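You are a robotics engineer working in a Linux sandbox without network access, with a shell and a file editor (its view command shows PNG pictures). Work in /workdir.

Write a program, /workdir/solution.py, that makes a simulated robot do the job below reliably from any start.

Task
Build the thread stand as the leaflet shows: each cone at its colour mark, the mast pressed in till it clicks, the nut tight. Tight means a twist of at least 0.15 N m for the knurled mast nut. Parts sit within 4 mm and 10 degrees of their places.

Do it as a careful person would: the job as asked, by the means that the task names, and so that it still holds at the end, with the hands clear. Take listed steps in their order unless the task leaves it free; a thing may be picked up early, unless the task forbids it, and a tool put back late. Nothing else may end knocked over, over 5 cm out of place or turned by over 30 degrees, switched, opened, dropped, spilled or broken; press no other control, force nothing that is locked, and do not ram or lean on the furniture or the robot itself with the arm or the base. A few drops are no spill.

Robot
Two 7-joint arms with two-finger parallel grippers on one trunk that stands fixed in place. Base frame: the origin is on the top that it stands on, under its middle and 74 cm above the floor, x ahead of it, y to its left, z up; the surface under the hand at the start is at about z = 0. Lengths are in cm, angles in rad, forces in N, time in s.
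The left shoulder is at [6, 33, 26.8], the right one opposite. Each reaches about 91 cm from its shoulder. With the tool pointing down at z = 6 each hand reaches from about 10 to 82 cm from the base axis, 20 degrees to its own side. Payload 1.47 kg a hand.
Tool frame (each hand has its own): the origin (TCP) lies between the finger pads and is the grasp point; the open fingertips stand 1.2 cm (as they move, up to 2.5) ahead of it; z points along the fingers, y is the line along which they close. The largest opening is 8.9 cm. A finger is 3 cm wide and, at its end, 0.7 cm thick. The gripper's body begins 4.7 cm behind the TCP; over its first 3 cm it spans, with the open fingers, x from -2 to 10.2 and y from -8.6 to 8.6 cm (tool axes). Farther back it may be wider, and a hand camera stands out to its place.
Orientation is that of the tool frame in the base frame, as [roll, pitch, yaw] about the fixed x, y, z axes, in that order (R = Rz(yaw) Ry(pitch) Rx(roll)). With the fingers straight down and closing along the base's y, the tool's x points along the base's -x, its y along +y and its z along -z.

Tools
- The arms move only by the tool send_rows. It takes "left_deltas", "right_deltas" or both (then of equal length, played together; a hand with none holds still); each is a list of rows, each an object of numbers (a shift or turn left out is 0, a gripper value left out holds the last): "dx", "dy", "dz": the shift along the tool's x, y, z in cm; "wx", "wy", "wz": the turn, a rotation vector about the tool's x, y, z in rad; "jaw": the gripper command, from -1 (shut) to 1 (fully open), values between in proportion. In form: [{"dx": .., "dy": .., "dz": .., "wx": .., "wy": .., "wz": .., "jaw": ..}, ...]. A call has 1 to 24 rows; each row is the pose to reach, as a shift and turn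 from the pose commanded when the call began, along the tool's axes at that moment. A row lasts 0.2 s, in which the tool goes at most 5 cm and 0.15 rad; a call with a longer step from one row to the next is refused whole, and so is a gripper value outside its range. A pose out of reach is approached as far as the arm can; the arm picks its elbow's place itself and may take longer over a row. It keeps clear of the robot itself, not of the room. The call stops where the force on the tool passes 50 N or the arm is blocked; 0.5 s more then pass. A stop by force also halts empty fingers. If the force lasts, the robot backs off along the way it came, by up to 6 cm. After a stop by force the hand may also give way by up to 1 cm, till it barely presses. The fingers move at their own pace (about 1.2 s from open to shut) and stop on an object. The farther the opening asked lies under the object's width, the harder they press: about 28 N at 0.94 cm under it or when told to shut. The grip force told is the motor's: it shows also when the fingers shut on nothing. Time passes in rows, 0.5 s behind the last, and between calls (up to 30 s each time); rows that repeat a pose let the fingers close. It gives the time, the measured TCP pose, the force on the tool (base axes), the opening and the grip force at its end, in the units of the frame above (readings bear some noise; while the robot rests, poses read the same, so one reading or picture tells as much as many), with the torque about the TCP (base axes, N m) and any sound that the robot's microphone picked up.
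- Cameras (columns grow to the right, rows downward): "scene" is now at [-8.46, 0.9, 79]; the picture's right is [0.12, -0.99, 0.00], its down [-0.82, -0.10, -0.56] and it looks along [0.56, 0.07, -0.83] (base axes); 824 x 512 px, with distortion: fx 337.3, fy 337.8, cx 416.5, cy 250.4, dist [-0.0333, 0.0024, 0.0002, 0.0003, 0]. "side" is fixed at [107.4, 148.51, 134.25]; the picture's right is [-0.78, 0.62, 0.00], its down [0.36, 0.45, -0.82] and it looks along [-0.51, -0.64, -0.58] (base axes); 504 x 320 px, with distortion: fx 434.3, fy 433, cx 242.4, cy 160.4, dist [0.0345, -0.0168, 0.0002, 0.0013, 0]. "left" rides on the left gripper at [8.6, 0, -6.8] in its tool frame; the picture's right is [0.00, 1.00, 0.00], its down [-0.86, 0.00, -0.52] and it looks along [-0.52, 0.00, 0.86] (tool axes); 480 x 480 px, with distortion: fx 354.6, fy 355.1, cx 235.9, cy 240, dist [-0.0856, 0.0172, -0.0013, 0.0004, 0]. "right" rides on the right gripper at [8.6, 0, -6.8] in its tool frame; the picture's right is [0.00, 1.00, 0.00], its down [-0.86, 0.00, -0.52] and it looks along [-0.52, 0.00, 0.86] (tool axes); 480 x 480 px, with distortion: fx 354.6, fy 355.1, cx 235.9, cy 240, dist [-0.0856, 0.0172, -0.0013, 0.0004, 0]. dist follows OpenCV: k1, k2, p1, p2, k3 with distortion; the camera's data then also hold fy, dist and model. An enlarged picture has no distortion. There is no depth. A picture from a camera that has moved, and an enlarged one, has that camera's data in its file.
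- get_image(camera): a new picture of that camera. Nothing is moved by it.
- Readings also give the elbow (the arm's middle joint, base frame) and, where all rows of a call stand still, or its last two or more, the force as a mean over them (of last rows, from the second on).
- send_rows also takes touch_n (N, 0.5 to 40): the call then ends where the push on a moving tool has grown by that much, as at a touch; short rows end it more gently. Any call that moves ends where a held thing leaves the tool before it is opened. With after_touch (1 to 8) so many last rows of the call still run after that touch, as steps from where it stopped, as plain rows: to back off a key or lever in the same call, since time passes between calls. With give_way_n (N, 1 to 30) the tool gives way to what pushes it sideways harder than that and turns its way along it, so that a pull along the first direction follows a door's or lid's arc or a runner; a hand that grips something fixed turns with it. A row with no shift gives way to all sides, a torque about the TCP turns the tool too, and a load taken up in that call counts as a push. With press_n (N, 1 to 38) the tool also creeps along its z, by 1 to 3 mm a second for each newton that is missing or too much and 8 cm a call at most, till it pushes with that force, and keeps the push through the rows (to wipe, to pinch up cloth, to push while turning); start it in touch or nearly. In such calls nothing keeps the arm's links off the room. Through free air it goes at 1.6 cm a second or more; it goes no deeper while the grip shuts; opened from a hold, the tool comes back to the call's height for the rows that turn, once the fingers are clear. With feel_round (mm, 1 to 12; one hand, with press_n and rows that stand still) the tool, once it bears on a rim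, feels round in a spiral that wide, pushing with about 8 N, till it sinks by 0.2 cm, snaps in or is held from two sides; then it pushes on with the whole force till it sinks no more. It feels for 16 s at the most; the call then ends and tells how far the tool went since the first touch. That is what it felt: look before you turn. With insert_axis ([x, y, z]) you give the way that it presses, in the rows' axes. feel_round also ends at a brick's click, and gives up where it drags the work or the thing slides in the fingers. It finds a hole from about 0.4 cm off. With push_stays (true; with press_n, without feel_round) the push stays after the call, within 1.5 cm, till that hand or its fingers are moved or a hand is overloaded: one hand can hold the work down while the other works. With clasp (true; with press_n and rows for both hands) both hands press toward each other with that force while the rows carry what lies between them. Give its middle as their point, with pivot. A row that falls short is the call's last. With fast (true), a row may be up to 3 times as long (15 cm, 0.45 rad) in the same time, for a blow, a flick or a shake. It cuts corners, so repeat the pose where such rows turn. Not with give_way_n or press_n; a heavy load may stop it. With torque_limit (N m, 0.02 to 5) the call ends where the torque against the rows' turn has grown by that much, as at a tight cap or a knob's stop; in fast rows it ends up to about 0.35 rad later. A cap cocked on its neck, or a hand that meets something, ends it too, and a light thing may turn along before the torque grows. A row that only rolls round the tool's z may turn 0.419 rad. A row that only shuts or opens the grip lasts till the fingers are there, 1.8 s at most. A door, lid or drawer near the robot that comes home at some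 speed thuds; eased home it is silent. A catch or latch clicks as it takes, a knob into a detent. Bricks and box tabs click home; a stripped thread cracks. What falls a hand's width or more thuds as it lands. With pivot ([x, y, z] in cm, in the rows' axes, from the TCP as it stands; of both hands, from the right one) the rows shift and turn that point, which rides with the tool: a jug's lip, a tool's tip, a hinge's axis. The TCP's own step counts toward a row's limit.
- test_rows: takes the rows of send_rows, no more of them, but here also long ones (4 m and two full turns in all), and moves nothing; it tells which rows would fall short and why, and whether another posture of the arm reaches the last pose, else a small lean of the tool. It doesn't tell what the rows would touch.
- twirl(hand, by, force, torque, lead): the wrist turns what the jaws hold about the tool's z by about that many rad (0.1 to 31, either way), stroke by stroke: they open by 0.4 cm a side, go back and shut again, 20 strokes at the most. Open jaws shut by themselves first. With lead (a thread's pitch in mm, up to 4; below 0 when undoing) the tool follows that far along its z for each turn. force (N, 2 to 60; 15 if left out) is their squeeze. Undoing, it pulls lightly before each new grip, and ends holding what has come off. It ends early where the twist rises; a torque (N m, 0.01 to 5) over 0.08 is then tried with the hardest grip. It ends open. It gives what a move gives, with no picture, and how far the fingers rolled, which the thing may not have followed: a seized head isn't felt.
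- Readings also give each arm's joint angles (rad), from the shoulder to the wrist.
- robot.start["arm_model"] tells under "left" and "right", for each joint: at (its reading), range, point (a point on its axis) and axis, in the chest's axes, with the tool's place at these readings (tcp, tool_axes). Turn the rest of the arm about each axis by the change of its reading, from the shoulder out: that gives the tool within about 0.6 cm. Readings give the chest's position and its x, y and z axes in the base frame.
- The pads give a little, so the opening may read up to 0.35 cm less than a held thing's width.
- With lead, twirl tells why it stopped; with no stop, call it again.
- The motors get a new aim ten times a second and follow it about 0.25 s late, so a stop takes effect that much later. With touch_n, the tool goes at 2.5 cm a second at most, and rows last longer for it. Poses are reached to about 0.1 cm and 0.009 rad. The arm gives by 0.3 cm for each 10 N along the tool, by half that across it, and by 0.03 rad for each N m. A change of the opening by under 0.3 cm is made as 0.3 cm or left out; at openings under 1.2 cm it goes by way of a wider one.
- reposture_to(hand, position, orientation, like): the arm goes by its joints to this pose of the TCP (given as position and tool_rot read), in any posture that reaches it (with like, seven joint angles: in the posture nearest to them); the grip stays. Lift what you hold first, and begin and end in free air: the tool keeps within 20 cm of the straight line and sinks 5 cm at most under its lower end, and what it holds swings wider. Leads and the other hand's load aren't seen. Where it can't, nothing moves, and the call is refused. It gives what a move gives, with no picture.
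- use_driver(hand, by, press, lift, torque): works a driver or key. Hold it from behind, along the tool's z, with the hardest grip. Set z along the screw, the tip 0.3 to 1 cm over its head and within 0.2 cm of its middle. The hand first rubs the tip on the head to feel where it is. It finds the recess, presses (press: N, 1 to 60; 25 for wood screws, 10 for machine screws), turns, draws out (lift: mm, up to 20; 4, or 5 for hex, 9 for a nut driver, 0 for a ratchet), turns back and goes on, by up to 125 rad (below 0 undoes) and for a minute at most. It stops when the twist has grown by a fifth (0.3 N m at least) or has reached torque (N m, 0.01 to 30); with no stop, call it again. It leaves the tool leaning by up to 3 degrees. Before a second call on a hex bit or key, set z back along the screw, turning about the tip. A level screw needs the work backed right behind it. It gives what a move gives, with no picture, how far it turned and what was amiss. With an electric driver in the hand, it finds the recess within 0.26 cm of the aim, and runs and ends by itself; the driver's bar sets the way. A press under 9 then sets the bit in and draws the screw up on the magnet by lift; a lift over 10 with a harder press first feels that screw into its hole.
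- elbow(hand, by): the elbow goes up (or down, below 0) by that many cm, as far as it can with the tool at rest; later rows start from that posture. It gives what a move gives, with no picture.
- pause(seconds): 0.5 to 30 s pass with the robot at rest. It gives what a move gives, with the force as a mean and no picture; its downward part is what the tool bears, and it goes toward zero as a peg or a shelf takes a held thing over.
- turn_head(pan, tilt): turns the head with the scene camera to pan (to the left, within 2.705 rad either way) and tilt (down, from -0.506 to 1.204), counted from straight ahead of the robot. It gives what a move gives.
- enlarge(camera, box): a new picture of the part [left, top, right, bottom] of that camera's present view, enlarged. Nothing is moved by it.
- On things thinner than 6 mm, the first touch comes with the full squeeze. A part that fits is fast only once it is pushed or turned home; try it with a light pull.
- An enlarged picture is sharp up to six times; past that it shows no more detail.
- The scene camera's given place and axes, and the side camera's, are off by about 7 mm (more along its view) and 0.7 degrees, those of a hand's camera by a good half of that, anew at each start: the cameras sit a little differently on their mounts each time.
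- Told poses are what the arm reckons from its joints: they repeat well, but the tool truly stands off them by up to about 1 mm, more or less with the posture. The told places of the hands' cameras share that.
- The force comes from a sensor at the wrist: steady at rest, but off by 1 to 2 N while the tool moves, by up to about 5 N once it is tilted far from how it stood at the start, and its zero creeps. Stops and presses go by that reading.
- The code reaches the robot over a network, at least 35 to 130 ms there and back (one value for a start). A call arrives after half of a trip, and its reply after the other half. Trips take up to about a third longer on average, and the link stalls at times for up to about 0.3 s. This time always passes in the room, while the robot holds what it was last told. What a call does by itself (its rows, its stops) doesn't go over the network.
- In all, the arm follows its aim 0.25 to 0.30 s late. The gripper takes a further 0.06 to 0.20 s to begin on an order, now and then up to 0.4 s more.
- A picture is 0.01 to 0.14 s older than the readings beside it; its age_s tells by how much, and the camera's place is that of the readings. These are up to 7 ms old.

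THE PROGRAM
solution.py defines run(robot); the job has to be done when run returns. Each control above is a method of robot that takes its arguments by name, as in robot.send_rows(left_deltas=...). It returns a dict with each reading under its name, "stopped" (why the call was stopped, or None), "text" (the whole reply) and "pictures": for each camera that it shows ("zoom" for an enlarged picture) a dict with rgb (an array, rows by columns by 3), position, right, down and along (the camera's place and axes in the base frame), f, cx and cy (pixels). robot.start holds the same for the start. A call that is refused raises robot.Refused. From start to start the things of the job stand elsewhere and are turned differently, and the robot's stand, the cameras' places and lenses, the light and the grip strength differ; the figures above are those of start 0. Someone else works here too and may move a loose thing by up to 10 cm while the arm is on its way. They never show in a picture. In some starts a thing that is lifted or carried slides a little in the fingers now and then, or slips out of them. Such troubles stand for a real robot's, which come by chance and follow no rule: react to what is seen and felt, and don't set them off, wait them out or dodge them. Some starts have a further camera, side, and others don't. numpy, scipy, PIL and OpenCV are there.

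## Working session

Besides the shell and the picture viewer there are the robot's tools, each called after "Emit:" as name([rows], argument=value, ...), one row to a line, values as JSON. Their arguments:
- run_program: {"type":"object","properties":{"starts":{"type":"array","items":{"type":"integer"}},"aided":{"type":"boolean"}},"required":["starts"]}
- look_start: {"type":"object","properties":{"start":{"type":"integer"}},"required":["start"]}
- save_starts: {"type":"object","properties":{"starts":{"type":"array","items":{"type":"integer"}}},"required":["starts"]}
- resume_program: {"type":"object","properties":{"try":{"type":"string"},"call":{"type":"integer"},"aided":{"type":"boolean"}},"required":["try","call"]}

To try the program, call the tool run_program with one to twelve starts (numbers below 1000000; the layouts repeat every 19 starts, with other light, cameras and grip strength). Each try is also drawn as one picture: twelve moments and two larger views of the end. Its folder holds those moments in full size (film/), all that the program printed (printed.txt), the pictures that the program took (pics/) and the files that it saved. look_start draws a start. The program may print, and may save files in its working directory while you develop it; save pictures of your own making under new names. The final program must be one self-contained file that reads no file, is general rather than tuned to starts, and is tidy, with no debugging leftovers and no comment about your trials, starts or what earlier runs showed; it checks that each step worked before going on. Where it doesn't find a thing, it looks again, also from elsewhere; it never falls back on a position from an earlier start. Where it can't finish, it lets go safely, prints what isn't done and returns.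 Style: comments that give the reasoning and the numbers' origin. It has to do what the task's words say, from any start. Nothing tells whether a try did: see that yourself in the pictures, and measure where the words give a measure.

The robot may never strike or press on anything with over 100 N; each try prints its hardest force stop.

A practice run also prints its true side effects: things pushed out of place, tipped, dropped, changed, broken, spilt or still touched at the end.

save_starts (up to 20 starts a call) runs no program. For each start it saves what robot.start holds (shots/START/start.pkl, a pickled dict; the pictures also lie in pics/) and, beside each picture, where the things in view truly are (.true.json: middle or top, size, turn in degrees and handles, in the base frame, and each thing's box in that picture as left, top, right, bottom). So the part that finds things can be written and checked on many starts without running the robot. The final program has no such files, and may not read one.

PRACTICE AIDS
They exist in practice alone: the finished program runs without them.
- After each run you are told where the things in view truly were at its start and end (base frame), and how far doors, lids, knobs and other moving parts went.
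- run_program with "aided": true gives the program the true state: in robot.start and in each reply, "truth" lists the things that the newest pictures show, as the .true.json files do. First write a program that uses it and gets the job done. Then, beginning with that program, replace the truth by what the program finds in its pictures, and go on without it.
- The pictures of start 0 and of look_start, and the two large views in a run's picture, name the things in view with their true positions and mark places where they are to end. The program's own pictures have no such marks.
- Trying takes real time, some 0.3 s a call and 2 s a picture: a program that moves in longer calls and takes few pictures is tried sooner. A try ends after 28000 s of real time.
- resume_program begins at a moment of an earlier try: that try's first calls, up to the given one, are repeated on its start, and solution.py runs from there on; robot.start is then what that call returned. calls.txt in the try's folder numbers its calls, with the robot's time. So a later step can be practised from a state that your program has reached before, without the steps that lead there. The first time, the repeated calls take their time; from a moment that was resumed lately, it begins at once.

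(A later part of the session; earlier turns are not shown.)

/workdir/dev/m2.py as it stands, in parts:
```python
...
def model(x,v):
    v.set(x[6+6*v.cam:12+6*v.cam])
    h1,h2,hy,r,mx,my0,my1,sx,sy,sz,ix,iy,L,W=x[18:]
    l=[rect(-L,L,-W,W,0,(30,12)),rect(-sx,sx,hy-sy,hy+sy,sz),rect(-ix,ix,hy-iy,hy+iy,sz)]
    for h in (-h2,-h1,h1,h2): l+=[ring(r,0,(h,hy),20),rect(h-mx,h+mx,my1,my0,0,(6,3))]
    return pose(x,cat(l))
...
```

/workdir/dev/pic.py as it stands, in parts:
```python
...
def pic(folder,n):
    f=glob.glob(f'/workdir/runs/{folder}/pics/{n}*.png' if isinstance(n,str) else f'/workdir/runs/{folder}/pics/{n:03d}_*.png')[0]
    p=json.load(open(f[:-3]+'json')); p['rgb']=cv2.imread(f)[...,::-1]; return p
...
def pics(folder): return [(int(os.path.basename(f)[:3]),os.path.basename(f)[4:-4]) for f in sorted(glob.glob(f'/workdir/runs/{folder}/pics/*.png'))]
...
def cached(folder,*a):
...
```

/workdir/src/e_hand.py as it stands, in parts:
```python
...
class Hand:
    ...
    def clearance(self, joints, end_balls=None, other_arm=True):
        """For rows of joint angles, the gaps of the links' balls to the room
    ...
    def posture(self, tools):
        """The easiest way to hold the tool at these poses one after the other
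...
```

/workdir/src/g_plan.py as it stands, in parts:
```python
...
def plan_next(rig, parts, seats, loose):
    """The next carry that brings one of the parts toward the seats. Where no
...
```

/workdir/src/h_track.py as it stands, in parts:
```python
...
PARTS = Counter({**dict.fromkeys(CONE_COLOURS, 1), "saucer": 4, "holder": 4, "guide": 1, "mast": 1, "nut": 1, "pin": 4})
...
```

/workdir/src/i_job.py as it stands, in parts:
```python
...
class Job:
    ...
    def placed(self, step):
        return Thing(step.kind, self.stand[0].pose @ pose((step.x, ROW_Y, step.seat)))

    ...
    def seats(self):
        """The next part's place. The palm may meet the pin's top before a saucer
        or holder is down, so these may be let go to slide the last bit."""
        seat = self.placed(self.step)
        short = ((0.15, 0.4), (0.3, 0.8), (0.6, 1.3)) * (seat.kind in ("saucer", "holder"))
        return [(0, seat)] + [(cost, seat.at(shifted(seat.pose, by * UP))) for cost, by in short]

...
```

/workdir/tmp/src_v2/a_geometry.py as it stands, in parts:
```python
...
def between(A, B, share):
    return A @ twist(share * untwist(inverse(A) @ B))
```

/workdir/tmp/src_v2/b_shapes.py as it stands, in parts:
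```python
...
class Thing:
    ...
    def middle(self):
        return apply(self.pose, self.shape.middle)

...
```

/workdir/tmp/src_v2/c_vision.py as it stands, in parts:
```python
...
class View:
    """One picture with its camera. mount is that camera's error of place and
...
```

```bash
cd /workdir && cat > dev/t_152.py <<'EOF'
exec(open('/workdir/dev/pic.py').read())
np.set_printoptions(precision=2,suppress=True,linewidth=160)
job=cached('038_start152',47.2,12.7,-9); rig=job.rig; L,R=rig.hands
for t in rig.things: print(t.kind,t.middle,t.axis)
for n in (399,414,429):
    p=pic('038_start152',n); T=View(p,R.mount).told@inverse(R.camera); print(n,T[:3,3],T[:3,2],T[:3,0])
EOF
OMP_NUM_THREADS=1 python3 dev/t_152.py 2>&1 | tail -45
```

```text
   #  fit nut [45.54 33.78  2.4 ] 0.30 0.98 own 0.30 gap -0.12
   #  fit nut [45.55 33.69  2.45] 0.27 0.97 own 0.27 gap -0.13
   #  fit nut [45.7  33.74  2.42] 0.31 0.98 own 0.31 gap -0.10
   #  fit nut [45.55 33.65  2.4 ] 0.33 0.98 own 0.32 gap -0.12
   #  fit nut [45.66 33.78  2.42] 0.27 0.96 own 0.27 gap -0.18
   #  fit nut [45.58 33.66  2.48] 0.31 0.98 own 0.30 gap -0.03
   #  fit nut [45.61 33.92  2.35] 0.34 0.97 own 0.33 gap -0.23
   #  fit nut [45.39 33.85  2.41] 0.30 0.96 own 0.30 gap -0.07
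   #  fit nut [45.57 33.82  2.4 ] 0.29 0.99 own 0.29 gap -0.17
   #  fit nut [45.65 33.67  2.49] 0.30 0.98 own 0.28 gap -0.05
   #  fit nut [45.62 33.91  2.33] 0.29 0.97 own 0.28 gap -0.24
leaflet [19.42  3.48 13.11] [-0.5   0.03  0.86]
base [47.12 12.65  1.9 ] [0. 0. 1.]
board [46.36 43.79  0.6 ] [0. 0. 1.]
board [ 48.32 -17.52   0.6 ] [0. 0. 1.]
rest [55.24 37.54  1.8 ] [0. 0. 1.]
rest [54.87 50.54  1.8 ] [0. 0. 1.]
cup [ 38.38 -28.21   2.  ] [0. 0. 1.]
cup [ 37.72 -21.84   2.  ] [0. 0. 1.]
cup [ 37.06 -15.48   2.  ] [0. 0. 1.]
cup [36.39 -9.11  2.  ] [0. 0. 1.]
red [35.76 46.78  5.3 ] [-0. -0.  1.]
yellow [36.08 37.8   5.3 ] [-0. -0.  1.]
teal [38.81 53.3   5.3 ] [0. 0. 1.]
pink [46.21 41.1   5.3 ] [ 0. -0.  1.]
saucer [58.37 -7.78  1.8 ] [-0. -0.  1.]
saucer [ 62.47 -27.65   1.8 ] [0. 0. 1.]
saucer [ 51.33 -22.06   1.8 ] [-0. -0.  1.]
saucer [ 59.07 -18.35   1.8 ] [-0. -0.  1.]
holder [ 43.39 -14.45   2.9 ] [0. 0. 1.]
holder [ 42.32 -25.41   2.9 ] [ 0. -0.  1.]
holder [ 30.41 -23.97   1.06] [-0.98 -0.16 -0.08]
holder [ 41.46 -34.98   1.07] [ 0.05 -1.   -0.07]
guide [57.55 44.12  2.9 ] [ 0. -0.  1.]
mast [51.86 44.33  2.9 ] [-0.03  1.    0.  ]
nut [45.57 33.78  2.2 ] [-0. -0.  1.]
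pin [ 38.44 -28.21   5.7 ] [-0.01 -0.    1.  ]
pin [ 37.73 -21.85   5.7 ] [-0. -0.  1.]
pin [ 37.06 -15.48   5.7 ] [-0. -0.  1.]
pin [36.38 -9.11  5.7 ] [ 0. -0.  1.]
Traceback (most recent call last):
  File "/workdir/dev/t_152.py", line 6, in <module>
    p=pic('038_start152',n); T=View(p,R.mount).told@inverse(R.camera); print(n,T[:3,3],T[:3,2],T[:3,0])
  File "<string>", line 6, in pic
IndexError: list index out of range
```

```bash
cd /workdir; ls runs/038_start152/pics | grep png | sed -n 75,100p | tr '\n' ' '; cat > dev/t_152.py <<'EOF'
exec(open('/workdir/dev/pic.py').read())
np.set_printoptions(precision=2,suppress=True,linewidth=160)
job=cached('038_start152',47.2,12.7,-9); rig=job.rig; L,R=rig.hands
for n,k in pics('038_start152'):
    if 390<n<505 and k=='zoom':
        p=pic('038_start152',n)
        if p['position'][2]<70:
            T=View(p,R.mount).told@inverse(R.camera); print(n,T[:3,3],T[:3,2],T[:3,0])
rig.things=[t for t in rig.things if t.kind not in('pin','saucer') and not(t.kind=='holder' and t.middle[0]>35)]
for k in range(11):
    p=job.placed(job.step); job.stand.append(p); rig.things.append(p)
loose=[t for t in rig.things if t.kind in PARTS and t not in job.stand]
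parts=[t for t in loose if t.kind=='holder']
plan=plan_next(rig,parts,job.seats(),loose)
print(plan.cost,plan.hand.name,plan.pick.tool,plan.pick.joints)
c,ch=R.posture([plan.pick.tool,between(plan.pick.tool,plan.pick.hover,.5),plan.pick.hover]); print(c,ch, R.model.limits.T)
print(R.clearance(ch).min(1), R.clearance(ch).argmin(1))
EOF
OMP_NUM_THREADS=1 python3 dev/t_152.py 2>&1 | tail -45
```

```text
355_zoom.png 365_zoom.png 369_zoom.png 383_zoom.png 384_zoom.png 393_zoom.png 401_zoom.png 410_zoom.png 411_zoom.png 412_zoom.png 417_zoom.png 427_zoom.png 428_zoom.png 429_zoom.png 434_zoom.png 444_zoom.png 445_zoom.png 446_zoom.png 451_zoom.png 460_zoom.png 461_zoom.png 462_zoom.png 468_zoom.png 477_zoom.png 478_zoom.png 479_zoom.png 393 [51.48 10.34 14.76] [ 0.15  0.95 -0.26] [0.05 0.26 0.97]
401 [ 29.65 -24.06  15.59] [ 0.33  0.06 -0.94] [-0.93 -0.16 -0.34]
417 [ 29.8  -24.1   15.73] [ 0.34  0.06 -0.94] [-0.93 -0.16 -0.34]
434 [ 29.81 -24.12  15.63] [ 0.34  0.06 -0.94] [-0.93 -0.16 -0.35]
451 [ 29.72 -24.09  15.64] [ 0.34  0.06 -0.94] [-0.93 -0.16 -0.35]
468 [ 29.74 -24.09  15.64] [ 0.34  0.06 -0.94] [-0.93 -0.16 -0.34]
484 [ 29.77 -24.09  15.66] [ 0.34  0.06 -0.94] [-0.93 -0.16 -0.34]
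501 [ 29.68 -23.99  15.65] [ 0.34  0.06 -0.94] [-0.92 -0.16 -0.35]
4.367497241159638 left [[ -0.93  -0.16   0.33  28.91]
 [ -0.15   0.99   0.05 -24.21]
 [ -0.33   0.    -0.94   3.05]
 [  0.     0.     0.     1.  ]] [ 1.29  0.53  0.01  1.56 -0.39  1.04 -1.48]
2.301073072217858 [[-0.3  -0.16  0.54  2.85 -2.61 -0.11 -0.44]
 [-0.3  -0.42  0.53  2.8  -2.66 -0.41 -0.35]
 [-0.31 -0.58  0.49  2.7  -2.71 -0.66 -0.31]] [[-3.05 -2.02 -3.05 -0.05 -3.05 -1.66 -3.05]
 [ 3.05  2.06  3.05  3.16  3.05  3.11  3.05]]
[3.26 4.04 4.11] [48 48 58]
```

```bash
cd /workdir && cat > solution.py <<'EOF'
import numpy as np
from scipy.spatial.transform import Rotation
def run(robot):
    s=robot.start; print(s['text'])
    R=Rotation.from_euler('xyz',s['right_tool_rot']).as_matrix()
    way=R.T@np.array([0,0,-12.5])
    rows=lambda n,m,w:[dict(zip(('dx','dy','dz'),map(float,w*(i+1)/n))) for i in range(m)]
    print(robot.test_rows(right_deltas=rows(24,24,way))['text'])
    r=robot.test_rows(right_deltas=rows(1,1,way)); print(r)
    for k in range(6):
        r=robot.send_rows(right_deltas=rows(24,4,way),touch_n=5); print(r['text'])
EOF
ls runs/038_start158/pics | grep png | awk -F_ '$1>560' | tr '\n' ' '; cat dev/mo.py
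```

```text
1000_right.png 1003_right.png 1006_right.png 1009_right.png 1012_right.png 1015_right.png 1018_right.png 1021_right.png 1024_right.png 1027_right.png 1030_right.png 1033_right.png 565_zoom.png 566_zoom.png 569_zoom.png 570_zoom.png 580_zoom.png 587_zoom.png 612_zoom.png 620_zoom.png 621_zoom.png 622_zoom.png 625_left.png 628_left.png 631_left.png 634_zoom.png 635_zoom.png 636_zoom.png 640_left.png 643_left.png 646_left.png 649_zoom.png 650_zoom.png 651_zoom.png 654_left.png 657_left.png 660_left.png 664_left.png 667_left.png 670_left.png 673_left.png 676_left.png 679_left.png 682_left.png 685_left.png 688_left.png 691_left.png 695_left.png 698_left.png 702_left.png 705_left.png 708_left.png 711_left.png 714_left.png 717_left.png 722_right.png 725_right.png 728_right.png 732_right.png 735_right.png 738_right.png 741_right.png 744_right.png 747_right.png 750_right.png 753_right.png 756_right.png 759_zoom.png 760_zoom.png 761_zoom.png 764_left.png 767_left.png 771_left.png 774_zoom.png 775_zoom.png 776_zoom.png 779_left.png 782_left.png 785_left.png 788_zoom.png 789_zoom.png 790_zoom.png 793_left.png 796_left.png 799_left.png 803_left.png 806_left.png 809_left.png 812_left.png 815_left.png 818_left.png 821_left.png 824_left.png 827_left.png 830_left.png 834_left.png 837_left.png 841_left.png 844_left.png 847_left.png 850_left.png 853_left.png 856_left.png 861_right.png 864_right.png 867_right.png 870_right.png 873_right.png 876_right.png 880_right.png 883_right.png 886_right.png 889_right.png 892_right.png 895_right.png 898_zoom.png 899_zoom.png 900_zoom.png 903_left.png 906_left.png 909_left.png 912_zoom.png 913_zoom.png 914_zoom.png 917_left.png 920_left.png 924_left.png 927_zoom.png 928_zoom.png 929_zoom.png 932_left.png 935_left.png 938_left.png 941_left.png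 944_left.png 947_left.png 950_left.png 953_left.png 956_left.png 960_left.png 963_left.png 966_left.png 969_left.png 973_left.png 976_left.png 979_left.png 982_left.png 985_left.png 988_left.png 991_left.png 994_left.png import sys,glob,cv2,numpy as np
# usage: mo.py folder cols size n1 n2 ...
d='/workdir/runs/'+sys.argv[1]; cols=int(sys.argv[2]); size=int(sys.argv[3]); ims=[]
for n in sys.argv[4:]:
    f=glob.glob(f'{d}/pics/{int(n):03d}_*.png')[0]
    im=cv2.imread(f); s=size/max(im.shape[:2]); im=cv2.resize(im,None,fx=s,fy=s,interpolation=cv2.INTER_AREA if s<1 else cv2.INTER_CUBIC)
    c=np.zeros((size,size,3),np.uint8); c[:im.shape[0],:im.shape[1]]=im[:size,:size]
    cv2.putText(c,n,(3,16),0,0.55,(0,0,255),2); ims.append(c)
while len(ims)%cols: ims.append(np.zeros_like(ims[0]))
cv2.imwrite('/workdir/tmp/m.jpg',np.vstack([np.hstack(ims[i:i+cols]) for i in range(0,len(ims),cols)]),[1,92])
```

Emit:
resume_program(try="038_start152", call=400)

```text
start 152: the program ran to its end; ended at 754 s after 8 calls; force stops 0; side effects: none; picture: runs/039_start152/film.png
truly, at the start (base frame, cm): thread stand base middle [47.2, 12.7, 1.8], turned -9.0 degrees; spool pin middle [38.5, -28.2, 5.7], turned 96.0 degrees; white cone saucer middle [62.5, -27.7, 1.8], turned 79.0 degrees; black cone holder middle [43.5, -14.5, 2.9], turned 65.0 degrees; red thread cone middle [35.7, 46.9, 5.3], turned 92.0 degrees; spool pin middle [37.8, -21.9, 5.7], turned 96.0 degrees; white cone saucer middle [58.5, -7.8, 1.8], turned 28.0 degrees; black cone holder middle [41.5, -35.0, 1.1], turned -178.0 degrees; yellow thread cone middle [36.1, 37.9, 5.3], turned 153.0 degrees; spool pin middle [37.2, -15.5, 5.7], turned 96.0 degrees; white cone saucer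 middle [51.4, -22.1, 1.8], turned 84.0 degrees; black cone holder middle [42.4, -25.4, 2.9], turned 68.0 degrees; teal thread cone middle [38.7, 53.4, 5.3], turned -105.0 degrees; spool pin middle [36.5, -9.1, 5.7], turned 96.0 degrees; white cone saucer middle [59.2, -18.4, 1.8], turned 33.0 degrees; black cone holder middle [30.5, -24.0, 1.1], turned -57.0 degrees
truly, at the end (base frame, cm): thread stand base middle [47.2, 12.7, 1.8], turned -9.0 degrees; spool pin middle [36.4, 14.9, 5.3], turned 171.0 degrees; white cone saucer middle [42.7, 13.9, 2.7], turned 145.0 degrees; black cone holder middle [36.4, 14.9, 4.1], turned 100.0 degrees; red thread cone middle [35.7, 46.9, 5.3], turned 92.0 degrees; white cone saucer middle [36.4, 14.9, 2.7], turned 59.0 degrees; black cone holder middle [51.9, 12.5, 4.1], turned -2.0 degrees; yellow thread cone middle [36.1, 37.9, 5.3], turned 153.0 degrees; white cone saucer middle [51.9, 12.5, 2.7], turned 134.0 degrees; black cone holder middle [42.6, 14.0, 4.1], turned 123.0 degrees; teal thread cone middle [38.7, 53.4, 5.3], turned -105.0 degrees; spool pin middle [58.1, 11.4, 5.3], turned 110.0 degrees; white cone saucer middle [58.1, 11.5, 2.7], turned 54.0 degrees; black cone holder middle [30.5, -24.0, 1.1], turned -57.0 degrees; pink thread cone middle [46.2, 41.2, 5.3], turned 97.0 degrees; thread guide bar middle [57.5, 44.2, 2.9], turned 92.0 degrees
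 0.0, 0.0], [0.0, 1.0, 0.0], [0.0, 0.0, 1.0]]
head pan, tilt: [0.106, 0.981]
time_s: 750.9
left_position: [29.63, -24.06, 15.57]
left_tool_rot: [3.141, 0.351, -2.976]
left_wrist_force: [-0.4, 1.4, -1.4]
left_torque: [-0.17, -0.12, -0.07]
left_gripper_width: 4.28
left_grip_force: 0.0
left_joint angles: [1.255, 0.534, 0.045, 1.559, -0.431, 1.052, -1.466]
left_elbow: [11.78, 14.51, 49.38]
right_position: [30.01, -67.97, 27.66]
right_tool_rot: [3.14, 0.001, 1.571]
right_wrist_force: [0.1, 0.2, 0.0]
right_torque: [0.0, 0.03, -0.02]
right_gripper_width: 3.36
right_grip_force: 0.0
right_joint angles: [-0.874, -0.182, -0.089, 2.096, -0.016, 1.223, -2.527]
right_elbow: [5.5, -33.2, 56.57]
right joints allow a turn about the tool's z of: [5.585, -0.524]
chest position: [0.01, 0.02, 26.8]
chest axes: [[1.0, 0.0, 0.0], [0.0, 1.0, 0.0], [0.0, 0.0, 1.0]]
head pan, tilt: [0.106, 0.981]
time_s: 752.3
left_position: [29.63, -24.06, 15.57]
left_tool_rot: [3.141, 0.351, -2.976]
left_wrist_force: [-0.1, 1.1, -1.7]
left_torque: [-0.13, -0.09, -0.04]
left_gripper_width: 4.28
left_grip_force: 0.1
left_joint angles: [1.255, 0.534, 0.045, 1.559, -0.431, 1.052, -1.466]
left_elbow: [11.78, 14.51, 49.38]
right_position: [30.03, -67.97, 25.61]
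right_tool_rot: [3.14, 0.001, 1.571]
right_wrist_force: [0.1, 0.3, 0.2]
right_torque: [-0.02, 0.03, -0.02]
right_gripper_width: 3.36
right_grip_force: 0.0
right_joint angles: [-0.871, -0.171, -0.093, 2.143, -0.016, 1.166, -2.527]
right_elbow: [5.7, -33.4, 56.6]
right joints allow a turn about the tool's z of: [5.585, -0.524]
chest position: [0.01, 0.02, 26.8]
chest axes: [[1.0, 0.0, 0.0], [0.0, 1.0, 0.0], [0.0, 0.0, 1.0]]
head pan, tilt: [0.106, 0.981]
time_s: 753.9
left_position: [29.63, -24.06, 15.57]
left_tool_rot: [3.141, 0.351, -2.976]
left_wrist_force: [-0.1, 1.5, -1.5]
left_torque: [-0.19, -0.09, -0.07]
left_gripper_width: 4.28
left_grip_force: 0.0
left_joint angles: [1.255, 0.534, 0.045, 1.559, -0.431, 1.052, -1.466]
left_elbow: [11.78, 14.51, 49.38]
right_position: [30.02, -67.97, 23.48]
right_tool_rot: [3.141, 0.0, 1.571]
right_wrist_force: [0.3, 0.2, 0.1]
right_torque: [0.01, 0.03, -0.01]
right_gripper_width: 3.36
right_grip_force: 0.0
right_joint angles: [-0.867, -0.154, -0.098, 2.187, -0.016, 1.108, -2.527]
right_elbow: [6.08, -33.92, 56.6]
right joints allow a turn about the tool's z of: [5.585, -0.524]
chest position: [0.01, 0.02, 26.8]
chest axes: [[1.0, 0.0, 0.0], [0.0, 1.0, 0.0], [0.0, 0.0, 1.0]]
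head pan, tilt: [0.106, 0.981]
```

```bash
cd /workdir && cat > solution.py <<'EOF'
import numpy as np
from scipy.spatial.transform import Rotation
def run(robot):
    s=robot.start
    R=Rotation.from_euler('xyz',s['left_tool_rot']).as_matrix()
    way=R.T@np.array([-0.7,-0.15,-12.5])
    rows=lambda n,m,w:[dict(zip(('dx','dy','dz'),map(float,w*(i+1)/n))) for i in range(m)]
    print(robot.test_rows(left_deltas=rows(24,24,way))['text'])
    r=robot.test_rows(left_deltas=rows(1,1,way)); print(r)
    r=robot.send_rows(left_deltas=rows(26,24,way),touch_n=5); print(r['stopped'], [l for l in r['text'].split('\n') if not l.startswith(('right','chest','head'))], [k for k in r])
EOF
python3 dev/mo.py 038_start158 3 440 587 612 620 625 628 631
```

```text
(no output)
```

Emit:
resume_program(try="038_start152", call=400)

```text
start 152: the program ran to its end; ended at 747 s after 3 calls; force stops 0; side effects: none; picture: runs/040_start152/film.png
truly, at the start (base frame, cm): thread stand base middle [47.2, 12.7, 1.8], turned -9.0 degrees; spool pin middle [38.5, -28.2, 5.7], turned 96.0 degrees; white cone saucer middle [62.5, -27.7, 1.8], turned 79.0 degrees; black cone holder middle [43.5, -14.5, 2.9], turned 65.0 degrees; red thread cone middle [35.7, 46.9, 5.3], turned 92.0 degrees; spool pin middle [37.8, -21.9, 5.7], turned 96.0 degrees; white cone saucer middle [58.5, -7.8, 1.8], turned 28.0 degrees; black cone holder middle [41.5, -35.0, 1.1], turned -178.0 degrees; yellow thread cone middle [36.1, 37.9, 5.3], turned 153.0 degrees; spool pin middle [37.2, -15.5, 5.7], turned 96.0 degrees; white cone saucer middle [51.4, -22.1, 1.8], turned 84.0 degrees; black cone holder middle [42.4, -25.4, 2.9], turned 68.0 degrees; teal thread cone middle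 [38.7, 53.4, 5.3], turned -105.0 degrees; spool pin middle [36.5, -9.1, 5.7], turned 96.0 degrees; white cone saucer middle [59.2, -18.4, 1.8], turned 33.0 degrees; black cone holder middle [30.5, -24.0, 1.1], turned -57.0 degrees
truly, at the end (base frame, cm): thread stand base middle [47.2, 12.7, 1.8], turned -9.0 degrees; spool pin middle [36.4, 14.9, 5.3], turned 171.0 degrees; white cone saucer middle [42.7, 13.9, 2.7], turned 145.0 degrees; black cone holder middle [36.4, 14.9, 4.1], turned 100.0 degrees; red thread cone middle [35.7, 46.9, 5.3], turned 92.0 degrees; spool pin middle [42.6, 13.9, 5.3], turned 142.0 degrees; white cone saucer middle [36.4, 14.9, 2.7], turned 59.0 degrees; black cone holder middle [51.9, 12.5, 4.1], turned -2.0 degrees; yellow thread cone middle [36.1, 37.9, 5.3], turned 153.0 degrees; white cone saucer middle [51.9, 12.5, 2.7], turned 134.0 degrees; black cone holder middle [42.6, 14.0, 4.1], turned 123.0 degrees; teal thread cone middle [38.7, 53.4, 5.3], turned -105.0 degrees; spool pin middle [58.1, 11.4, 5.3], turned 110.0 degrees; white cone saucer middle [58.1, 11.5, 2.7], turned 54.0 degrees; black cone holder middle [30.5, -24.0, 1.1], turned -57.0 degrees; pink thread cone middle [46.2, 41.2, 5.3], turned 97.0 degrees
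left hand would fall short: row 10, 11, 12, 13, 14, 15, 16, 17, 18, 19, 20, 21, 22, 23, 24 (row 10: the arm would meet the other arm; short by 0.8 cm and 0.0 rad; no clear posture reaches the last pose from here; it does with the tool turned by [-0.244, -0.035, -0.087] rad about the base axes)
{'stopped': None, 'text': 'left hand would fall short: row 1 (row 1: the arm would meet the other arm; short by 8.1 cm and 0.0 rad; no clear posture reaches the last pose from here; it does with the tool turned by [-0.244, -0.035, -0.087] rad about the base axes)', 'left hand would fall short': 'row 1 (row 1: the arm would meet the other arm; short by 8.1 cm and 0.0 rad; no clear posture reaches the last pose from here; it does with the tool turned by [-0.244, -0.035, -0.087] rad about the base axes)', 'pictures': {}}
None ['time_s: 746.7', 'left_position: [29.37, -24.13, 11.14]', 'left_tool_rot: [3.141, 0.351, -2.976]', 'left_wrist_force: [-0.3, 1.2, -0.7]', 'left_torque: [-0.15, -0.08, -0.06]', 'left_gripper_width: 4.28', 'left_grip_force: 0.0', 'left_joint angles: [1.255, 0.59, 0.044, 1.599, -0.459, 0.963, -1.419]', 'left_elbow: [12.2, 13.31, 48.18]', 'left hand out of reach, approached as far as the arm can: row 10 (row 10: the arm would meet the other arm; short by 0.4 cm and 0.0 rad)', "left joints allow a turn about the tool's z of: [1.745, -0.175]"] ['stopped', 'text', 'time_s', 'left_position', 'left_tool_rot', 'left_wrist_force', 'left_torque', 'left_gripper_width', 'left_grip_force', 'left_joint angles', 'left_elbow', 'left hand out of reach, approached as far as the arm can', 'right_position', 'right_tool_rot', 'right_wrist_force', 'right_torque', 'right_gripper_width', 'right_grip_force', 'right_joint angles', 'right_elbow', "left joints allow a turn about the tool's z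 of", 'chest position', 'chest axes', 'head pan, tilt', 'pictures']
```

View /workdir/tmp/m.jpg

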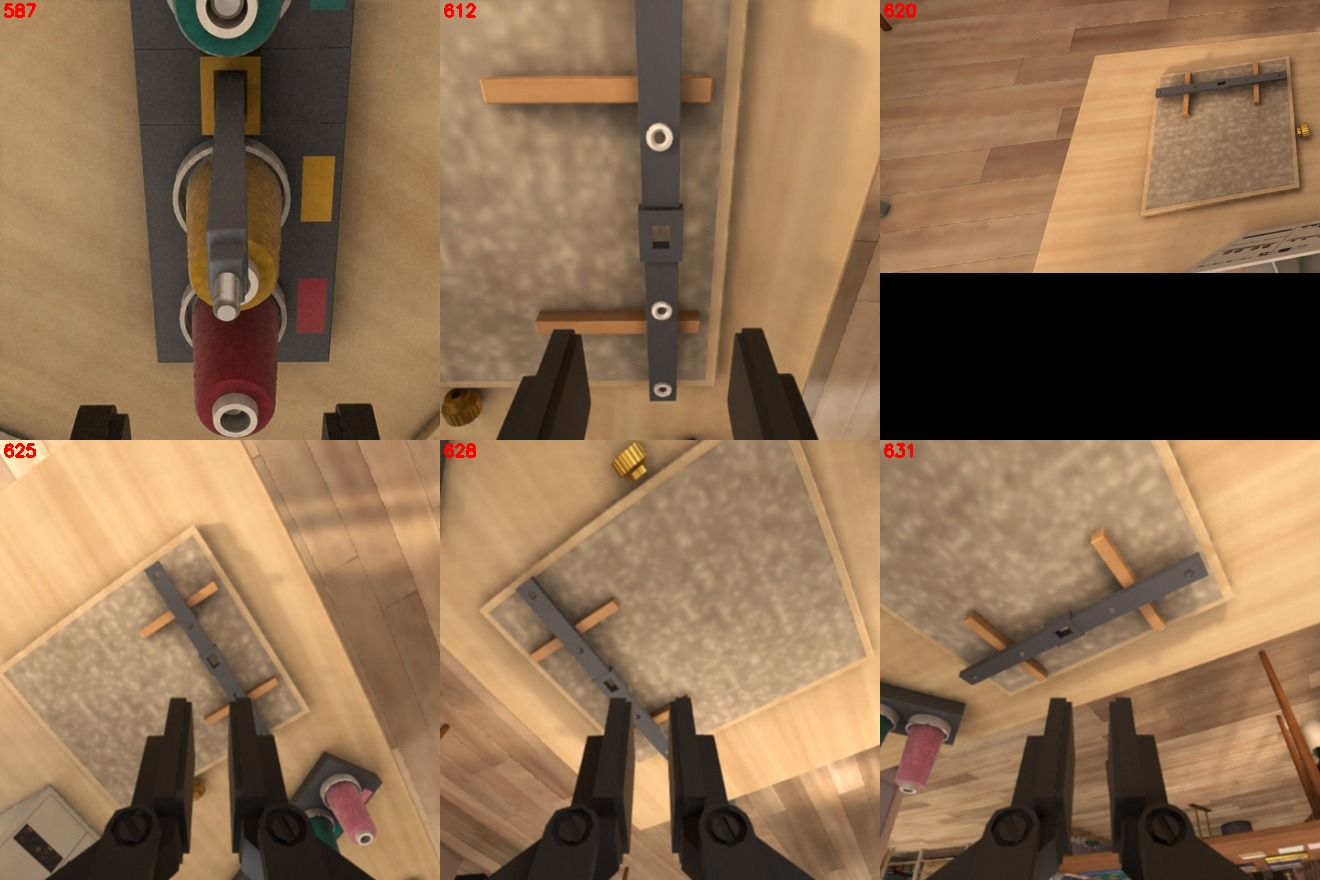

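```bash
cd /workdir && cp tmp/final_v3.py solution.py && cp -r src tmp/src_v3; grep -n -A12 'guide' src/b_shapes.py | head -60; cat dev/ed.py; ls dev; sed -n 1,45p src/a_geometry.py
```

```text
134:    "guide": Shape("slate", boxes=[Box((24.4, 1.8, 0.6), (0, 0, 0.3)), Box((2.8, 2.2, 1.0), (0, 0, 0.5))],
135-                   marks=[circle(0.62, (x, 0, 0.72)) for x in STATIONS] + [rectangle((1.28, 0.88), (0, 0, 1.0))]),
136-    "nut": Shape("brass", [Tube(0.8, 1.87, 1.28, 1.28, 0), Tube(0, 0.5, 0.78, 0.78, 0), Tube(0.48, 0.82, 0.72, 1.25, 0),
137-                           Tube(1.84, 2.0, 1.24, 1.11, 0)], marks=[circle(0.33, z * UP) for z in (0, 2)], coloured=2),
138-    "board": Shape("felt", boxes=[Box((30, 26, BOARD_TOP), (0, 0, BOARD_TOP / 2))],
139-                   marks=[rectangle(FELT, (0, 0, BOARD_TOP))]),
140-    "cup": Shape("brown", [Tube(0, 1.6, 1.1, 1.1, 0.58)]),
141-    "rest": Shape("brown", boxes=[Box((9.6, 0.95, 1.2), (0, 0, 0.6))]),
142-    # The outline that the wide open fingers show their own camera, in the tool frame.
143-    "fingers": Shape(marks=[line(np.multiply(p, (1, side, 1)), np.multiply(q, (1, side, 1))) for side in (1, -1)
144-                            for p, q in (((-1.1, 4.44, 1.06), (1.1, 4.44, 1.06)),
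145-                                         ((-1.42, 4.44, 0.6), (-1.42, 4.44, -1.4)),
146-                                         ((1.6, 5.15, 0.7), (1.6, 5.15, -0.5)),
def sub(p,*pairs):
    p='/workdir/'+p; s=open(p).read()
    for a,b in pairs:
        assert s.count(a)==1,(p,a,s.count(a))
        s=s.replace(a,b)
    open(p,'w').write(s)
def redo(p,name,text):
    """replace the top-level def or method `name` by text"""
    import re
    p='/workdir/'+p; s=open(p).read()
    m=re.search(r'^( *)def '+name+r'\(.*?(?=\n+(?:\1[^\s\)]|[^\s\)])|\n*\Z)',s,re.S|re.M); assert m,name
    open(p,'w').write(s[:m.start()]+text.strip('\n')+s[m.end():])
build.py
bundle.py
cal.pkl
cal4.npy
core.py
ed.py
ends.py
lg.sh
lib0.py
m1.py
m2.py
m3.py
m4.py
m5.py
m6.py
m7.py
meas.py
mo.py
mont.py
n.py
pic.py
replay.py
t_117.py
t_118.py
t_118b.py
t_122.py
t_129.py
t_129b.py
t_131.py
t_137.py
t_152.py
t_arm.py
t_base.py
t_cal.py
t_cal2.py
t_carve.py
t_cups.py
t_drop.py
t_find.py
t_find2.py
t_fing.py
t_ghost.py
t_gn.py
t_gn2.py
t_gn3.py
t_gn4.py
t_leaf.py
t_nut.py
t_nut2.py
t_nut3.py
t_nut4.py
t_nut5.py
t_park.py
t_pins.py
t_pins2.py
t_plan.py
t_plan2.py
t_plan3.py
t_ref.py
t_room.py
t_room2.py
t_room3.py
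t_sh.py
t_x.py
x_common.py
x_dev.py
x_drop.py
x_e1.py
x_e2.py
x_e20.py
x_e21.py
x_e22.py
x_e3.py
x_guide.py
x_survey.py
"""Builds the thread stand in the leaflet's order: four spool pins, four saucers,
four cone holders, each cone at its colour mark, the mast, the guide, the nut.

There is no depth, so every thing is known by its shape, and its pose is found by
laying the shape's edges on the pictures. A survey finds all things that way and
calibrates the cameras on the base. Each part is then fetched, measured against
its hole or pin while it hangs in the fingers, lowered by touch, and checked in
a picture. Whatever goes otherwise than planned raises Trouble; the robot then
looks how things lie now, and takes that step up again.
"""

import itertools
from collections import Counter, namedtuple
from contextlib import contextmanager, suppress
from functools import lru_cache

import cv2
import numpy as np
from numpy.linalg import inv as inverse
from scipy.ndimage import gaussian_filter1d, maximum_filter
from scipy.optimize import least_squares
from scipy.sparse.csgraph import dijkstra
from scipy.spatial.transform import Rotation

UP = np.array([0.0, 0.0, 1.0])
TAU = 2 * np.pi


# ---------------------------------------------------------------------------
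# Geometry. Lengths are in cm, angles in rad, poses are 4 x 4 matrices.
# ---------------------------------------------------------------------------

def spin(axis, angle):
    """Rotation matrices about axis 0, 1 or 2, for one angle or an array."""
    angle = np.asarray(angle, float)
    i, j = (axis + 1) % 3, (axis + 2) % 3
    out = np.zeros(angle.shape + (3, 3))
    out[..., axis, axis] = 1
    out[..., i, i] = out[..., j, j] = np.cos(angle)
    out[..., j, i] = np.sin(angle)
    out[..., i, j] = -np.sin(angle)
    return out


def pose(place=(0, 0, 0), turn=None):
```

```bash
cd /workdir && cat dev/build.py; cat dev/x_dev.py; cat dev/replay.py | head -40; grep -n -A28 '^def settled' src/f_find.py; grep -n -A22 '^def lies' src/f_find.py
```

```text
import glob,sys,pickle,re
# usage: build.py [--from RUN NAME] [dev/experiment.py ...]  -> solution.py ; no args = final build
args=sys.argv[1:]; state=None
def tape(run):
    f=open(glob.glob(f'/workdir/runs/{int(run):03d}_*/tape.pkl')[0],'rb')
    while True:
        try: yield pickle.load(f)
        except EOFError: return
if args[:1]==['--from']:
    state=[e[2] for e in tape(args[1]) if e[:2]==('state',args[2])][-1]; print('resume at call',state['calls'],'time',state['time']); args=args[3:]
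text=''.join(open(f).read() for f in sorted(glob.glob('/workdir/src/*.py')))
if args: text+=f"\n\nSTATE={state!r}\n"+"".join("\n\n"+open(f).read() for f in ["/workdir/dev/x_dev.py"]+[a for a in args if a!="dev"])
else: text=re.sub(r'.*#DEV\n','',text)
open('/workdir/solution.py','w').write(text)
compile(text,'solution.py','exec')
print(text.count('\n'),'lines')
import pickle, time, base64, os
np.set_printoptions(precision=2,suppress=True,linewidth=250,legacy='1.25')
LOGF=open('log.txt','w',buffering=1); CALLS=[0]; NOTES=[0]; DRAW=True
def crop(view,things,others=(),size=480,label=''):
    k=size/view.rgb.shape[0]; A=np.array([[k,0,.5*k-.5],[0,k,.5*k-.5]]); w=int(view.rgb.shape[1]*k)
    if len(things)<6: A[0,2]-=(w-size)/2; w=size
    im=cv2.warpAffine(view.rgb[...,::-1].astype(np.uint8),A,(w,size),flags=cv2.INTER_CUBIC)
    for t in things:
        if not view.inside(view.project(apply(t.pose,t.shape.hull))).any(): continue
        e=view.edges(t,[o for o in hiders(t,list(things)+list(others)) if np.linalg.norm(o.middle-t.middle)<o.shape.radius+t.shape.radius+3])
        for p in view.project(apply(t.pose,e[:,:3]))@A[:,:2].T+A[:,2]: cv2.circle(im,tuple((p*16).round().astype(int)),12 if len(things)<6 else 8,(255,255,0),-1,cv2.LINE_AA,4)
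    cv2.putText(im,str(label),(3,16),0,0.55,(0,0,255),2); return im
def note(*a,draw=None):
    if draw:
        NOTES[0]+=1; a+=(f'[n{NOTES[0]}]',)
        for i,v in enumerate(draw[0] if DRAW else ()): cv2.imwrite(f'n{NOTES[0]:03d}_{i}.jpg',crop(v,draw[1],draw[2],label=f'{NOTES[0]} {a[0]}'),[1,88])
    print(*a,file=LOGF)
def packed(r):
    r=dict(r); r['pictures']={c:dict(p,rgb=cv2.imencode('.png',np.asarray(p['rgb'],np.uint8))[1].tobytes()) for c,p in (r.get('pictures') or {}).items()}; return r
class Taped:
    def __init__(s,robot):
        s.robot=robot; s.start=robot.start; s.Refused=robot.Refused; s.f=open('tape.pkl','wb'); s.put('start',{},packed(robot.start))
    def put(s,*e): pickle.dump(e,s.f); s.f.flush()
    def __getattr__(s,name):
        def call(**k):
            s.n=s.__dict__.get('n',0)+1
            if s.n>2500 or time.process_time()>2500 or time.time()-T0>6000: note('CALL CAP'); os._exit(3)
            try: r=getattr(s.robot,name)(**k)
            except s.Refused as e: s.put(name,k,str(e)); note('   REFUSED',name,e); raise
            s.put(name,k,packed(r)); CALLS[0]+=1
            if name not in ('pause','enlarge','get_image','reposture_to') or r.get('stopped') or r.get('heard'):
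                h=k.get('hand') or ('left' if 'left_deltas' in k else 'right'); rows=k.get(h+'_deltas',[{}]); A=np.array
                extra=[l for l in r['text'].split('\n') if not l.startswith(('left_','right_','time_s','chest','head pan','stopped','right joints allow','left joints allow'))]
                note('   #%d %.1fs'%(CALLS[0],r['time_s']),h[0],name[:5],len(rows),A(list(rows[-1].values())[:3]),{a:b for a,b in k.items() if not a.endswith('deltas') and a not in('hand','like','position','orientation','insert_axis')} or '','p',A(r[h+'_position']),'F',A(r[h+'_wrist_force']),'w',r[h+'_gripper_width'],r[h+'_grip_force'],(r.get('stopped') or '').replace('the force on the tool changed by as much as was asked; the commanded pose now lies on the row\'s line, as far along as the tool got','TOUCH'),*extra)
            return r
        return call
T0=time.time()
def plain(x): return x.tolist() if isinstance(x,np.ndarray) else x
def state_of(job):
    rig=job.rig; st=rig.robot.start
    return dict(start={'arm_model':st['arm_model'],'chest position':plain(st['chest position']),'pictures':{c:{k:(list(v.shape) if k=='rgb' else plain(v)) for k,v in p.items()} for c,p in st['pictures'].items()}},
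        hands=[dict(mount=h.mount.tolist(),camera=h.camera.tolist(),limits=h.model.limits.tolist(),held=h.held and (h.held.kind,h.held.pose.tolist()),aim=h.aim.tolist(),plain=dict(held_width=float(h.held_width),free_height=float(h.free_height))) for h in rig.hands],scene=rig.scene_mount.tolist(),
        things=[(t.kind,t.pose.tolist()) for t in rig.things],stand=[rig.things.index(t) for t in job.stand],calls=CALLS[0],time=rig.last['time_s'],
        steps=[tuple(s) for s in job.steps],job={k:v for k,v in vars(job).items() if type(v) in (int,bool,float)},rig=dict(sounds=rig.sounds,at_rest=rig.at_rest),traces=[plain(t) for t in rig.traces])
def checkpoint(job,name):
    job.rig.robot.put('state',name,state_of(job)); note('== checkpoint',name,'call',CALLS[0],'t',job.rig.last['time_s'],'cpu %.0f'%time.process_time(),'real %.0f'%(time.time()-T0))
def restored(robot,S):
    st=dict(robot.start); st.update(S['start']); st['pictures']={c:dict(p,rgb=np.zeros(p['rgb'],np.uint8)) for c,p in S['start']['pictures'].items()}; robot.start=st
    job=Job(robot); rig=job.rig; job.steps=[Step(*s) for s in S.get("steps",job.steps)]; rig.scene_mount[:]=S['scene']; CALLS[0]=S['calls']; rig.at_rest=False
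    for h,s in zip(rig.hands,S['hands']):
        h.mount[:]=s['mount']; h.camera=np.array(s['camera']); h.model.limits=np.array(s['limits']); h.held=s['held'] and Thing(s['held'][0],np.array(s['held'][1]))
        vars(h).update(s.get('plain',{})); h.aim=np.array(s.get('aim',h.aim))
    rig.things=[Thing(k,twist(untwist(np.array(p)))) for k,p in S['things']]; job.stand=[rig.things[i] for i in S['stand']]
    vars(job).update(S.get('job',{})); vars(rig).update(S.get('rig',{})); rig.traces=[np.array(t) for t in S.get('traces',[])]
    return job
def begin(robot):
    robot=Taped(robot)
    return restored(robot,STATE) if STATE else Job(robot)
def ending(job):
    r=job.rig.robot.get_image(camera='scene')
    if job.stand: note('END base',job.stand[0].middle,'sounds',job.rig.sounds)
def run(robot):
    job=begin(robot); job.build(); job.finish(); checkpoint(job,'end')
# usage: replay.py RUN CKPT.. : runs the action after each checkpoint on the taped replies, with the current src
import sys
exec(open('/workdir/dev/core.py').read())
_crop=crop
os.makedirs('/workdir/runs/999_replay',exist_ok=True); os.chdir('/workdir/runs/999_replay')
STATE=None; exec(open('/workdir/dev/x_dev.py').read())
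class End(BaseException): pass
def unpacked(r):
    r=dict(r); r['pictures']={c:dict(p,rgb=cv2.imdecode(np.frombuffer(p['rgb'],np.uint8),1)) for c,p in r['pictures'].items()}; return r
class Replay:
    class Refused(Exception): pass
    def __init__(s,T,i):
        s.T,s.i=T,i+1; s.start=dict(next(e[2] for e in T[i::-1] if e[0]!='state' and not isinstance(e[2],str) and 'time_s' in e[2]),pictures={})
        if i<=1: s.start=unpacked(T[0][2])
    def put(s,*a): pass
    def __getattr__(s,name):
        def call(**k):
            j=s.i; pic=name in('enlarge','get_image')
            while j<len(s.T) and s.T[j][0]!='state':
                e=s.T[j]; ispic=e[0] in('enlarge','get_image')
                if not isinstance(e[2],str) and (e[0]==name or pic and ispic) and (not pic or e[1]['camera']==k['camera']):
                    # skip moves that the tape has beyond this one, up to the picture
                    s.i=j+1; r=unpacked(e[2])
                    if pic: p=list(r['pictures'].values())[0]; r['pictures']={'zoom':p,k['camera']:p}
                    return r
                if ispic and not pic: return dict(unpacked(next(e[2] for e in s.T[s.i-1::-1] if e[0]!='state' and not isinstance(e[2],str) and 'time_s' in e[2])),stopped=None)
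                j+=1
            raise End
        return call
def job_at(T,name):
    i=[n for n,e in enumerate(T) if e[:2]==('state',name)][-1]; robot=Replay(T,i)
    job=Job(robot) if i<=1 else restored(robot,T[i][2]); return job
if __name__=='__main__':
    T=list(tape(int(sys.argv[1]) if sys.argv[1].isdigit() else '/workdir/runs/'+sys.argv[1]+'/tape.pkl')); LOGF=sys.stdout
    for name in sys.argv[2:]:
        job=job_at(T,name); print('==',name)
        try: job.next_action()()
        except End: print('(end of tape)')
        except Trouble as t: print('TROUBLE',t)
43:def settled(thing, known):
44-    """The thing laid exactly on what bears it: pictures tell a height to 2 mm
45-    only, and a lean to 3 degrees."""
46-    middle, turn = thing.middle, thing.pose[:3, :3]
47-    # A round part can stand on its ends; a square one also lie on its sides.
48-    own = max(turn.T if thing.shape.boxes else turn.T[2:], key=lambda axis: abs(axis[2]))
49-    level = least_turn(own, UP * np.copysign(1, own[2])) @ turn
50-    change = abs((thing.shape.hull - thing.shape.middle) @ (level - turn)[2]).max()
51-    if abs(own[2]) > np.cos(0.05) or (thing.shape.boxes and change < 0.35):
52-        turn = level
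53-    place = pose(middle - turn @ thing.shape.middle, turn)
54-    points = apply(place, np.vstack([thing.shape.points, thing.shape.hull, thing.shape.fixed_edges[:, :3]]))
55-    gap = (points[:, 2] - ground_height(points, known, 0.15)).min()
56-    return thing.at(shifted(place, -gap * UP)) if abs(gap) < 0.45 else thing
57-
58-
59-def near(thing, things, gap=14.0):
60-    """The others that may hide part of a thing or touch it."""
61-    return [other for other in things if other is not thing and other.kind != "leaflet"
62-            and np.linalg.norm(other.middle - thing.middle) < gap + other.shape.radius + thing.shape.radius / 2]
63-
64-
65-def hiders(thing, things):
66-    return [other for other in near(thing, things) if other.kind not in ("board", "rest")]
67-
68-
69-def colouring(thing, views, others=()):
70-    """The share of a thing that has its colour in the pictures."""
71-    core = apply(thing.pose, thing.shape.core)
11:def lies(kind):
12-    """The turns in which a thing of this kind can come to rest."""
13-    def headings(count, whole=TAU):
14-        return spin(2, np.arange(count) * whole / count)
15-
16-    upright, over, on_side = np.eye(3)[None], spin(0, [np.pi]), spin(0, np.pi / 2)
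17-    if kind == "base":
18-        return headings(90)
19-    if kind == "mast":
20-        return np.concatenate([headings(72) @ on_side, headings(72) @ spin(1, np.pi / 2)])
21-    if kind == "guide":
22-        return np.concatenate([headings(48, np.pi), headings(48, np.pi) @ over, headings(96) @ on_side])
23-    if kind == "saucer":         # it may hang over a board's edge
24-        return np.concatenate([upright, over, headings(8) @ spin(0, 0.33), headings(8) @ spin(0, 2.8)])
25-    if kind == "pin":
26-        return np.concatenate([upright, headings(24, np.pi) @ on_side])
27-    if kind == "nut":
28-        return np.concatenate([upright, over, headings(16) @ on_side, headings(8) @ spin(0, 0.8)])
29-    return np.concatenate([upright, over, headings(20) @ spin(0, 1.65), headings(20) @ spin(0, 1.42)])
30-
31-
32-def ground_height(places, known, inset=0.0):
33-    """The height of the table, or of what lies flat on it, at these places."""
```

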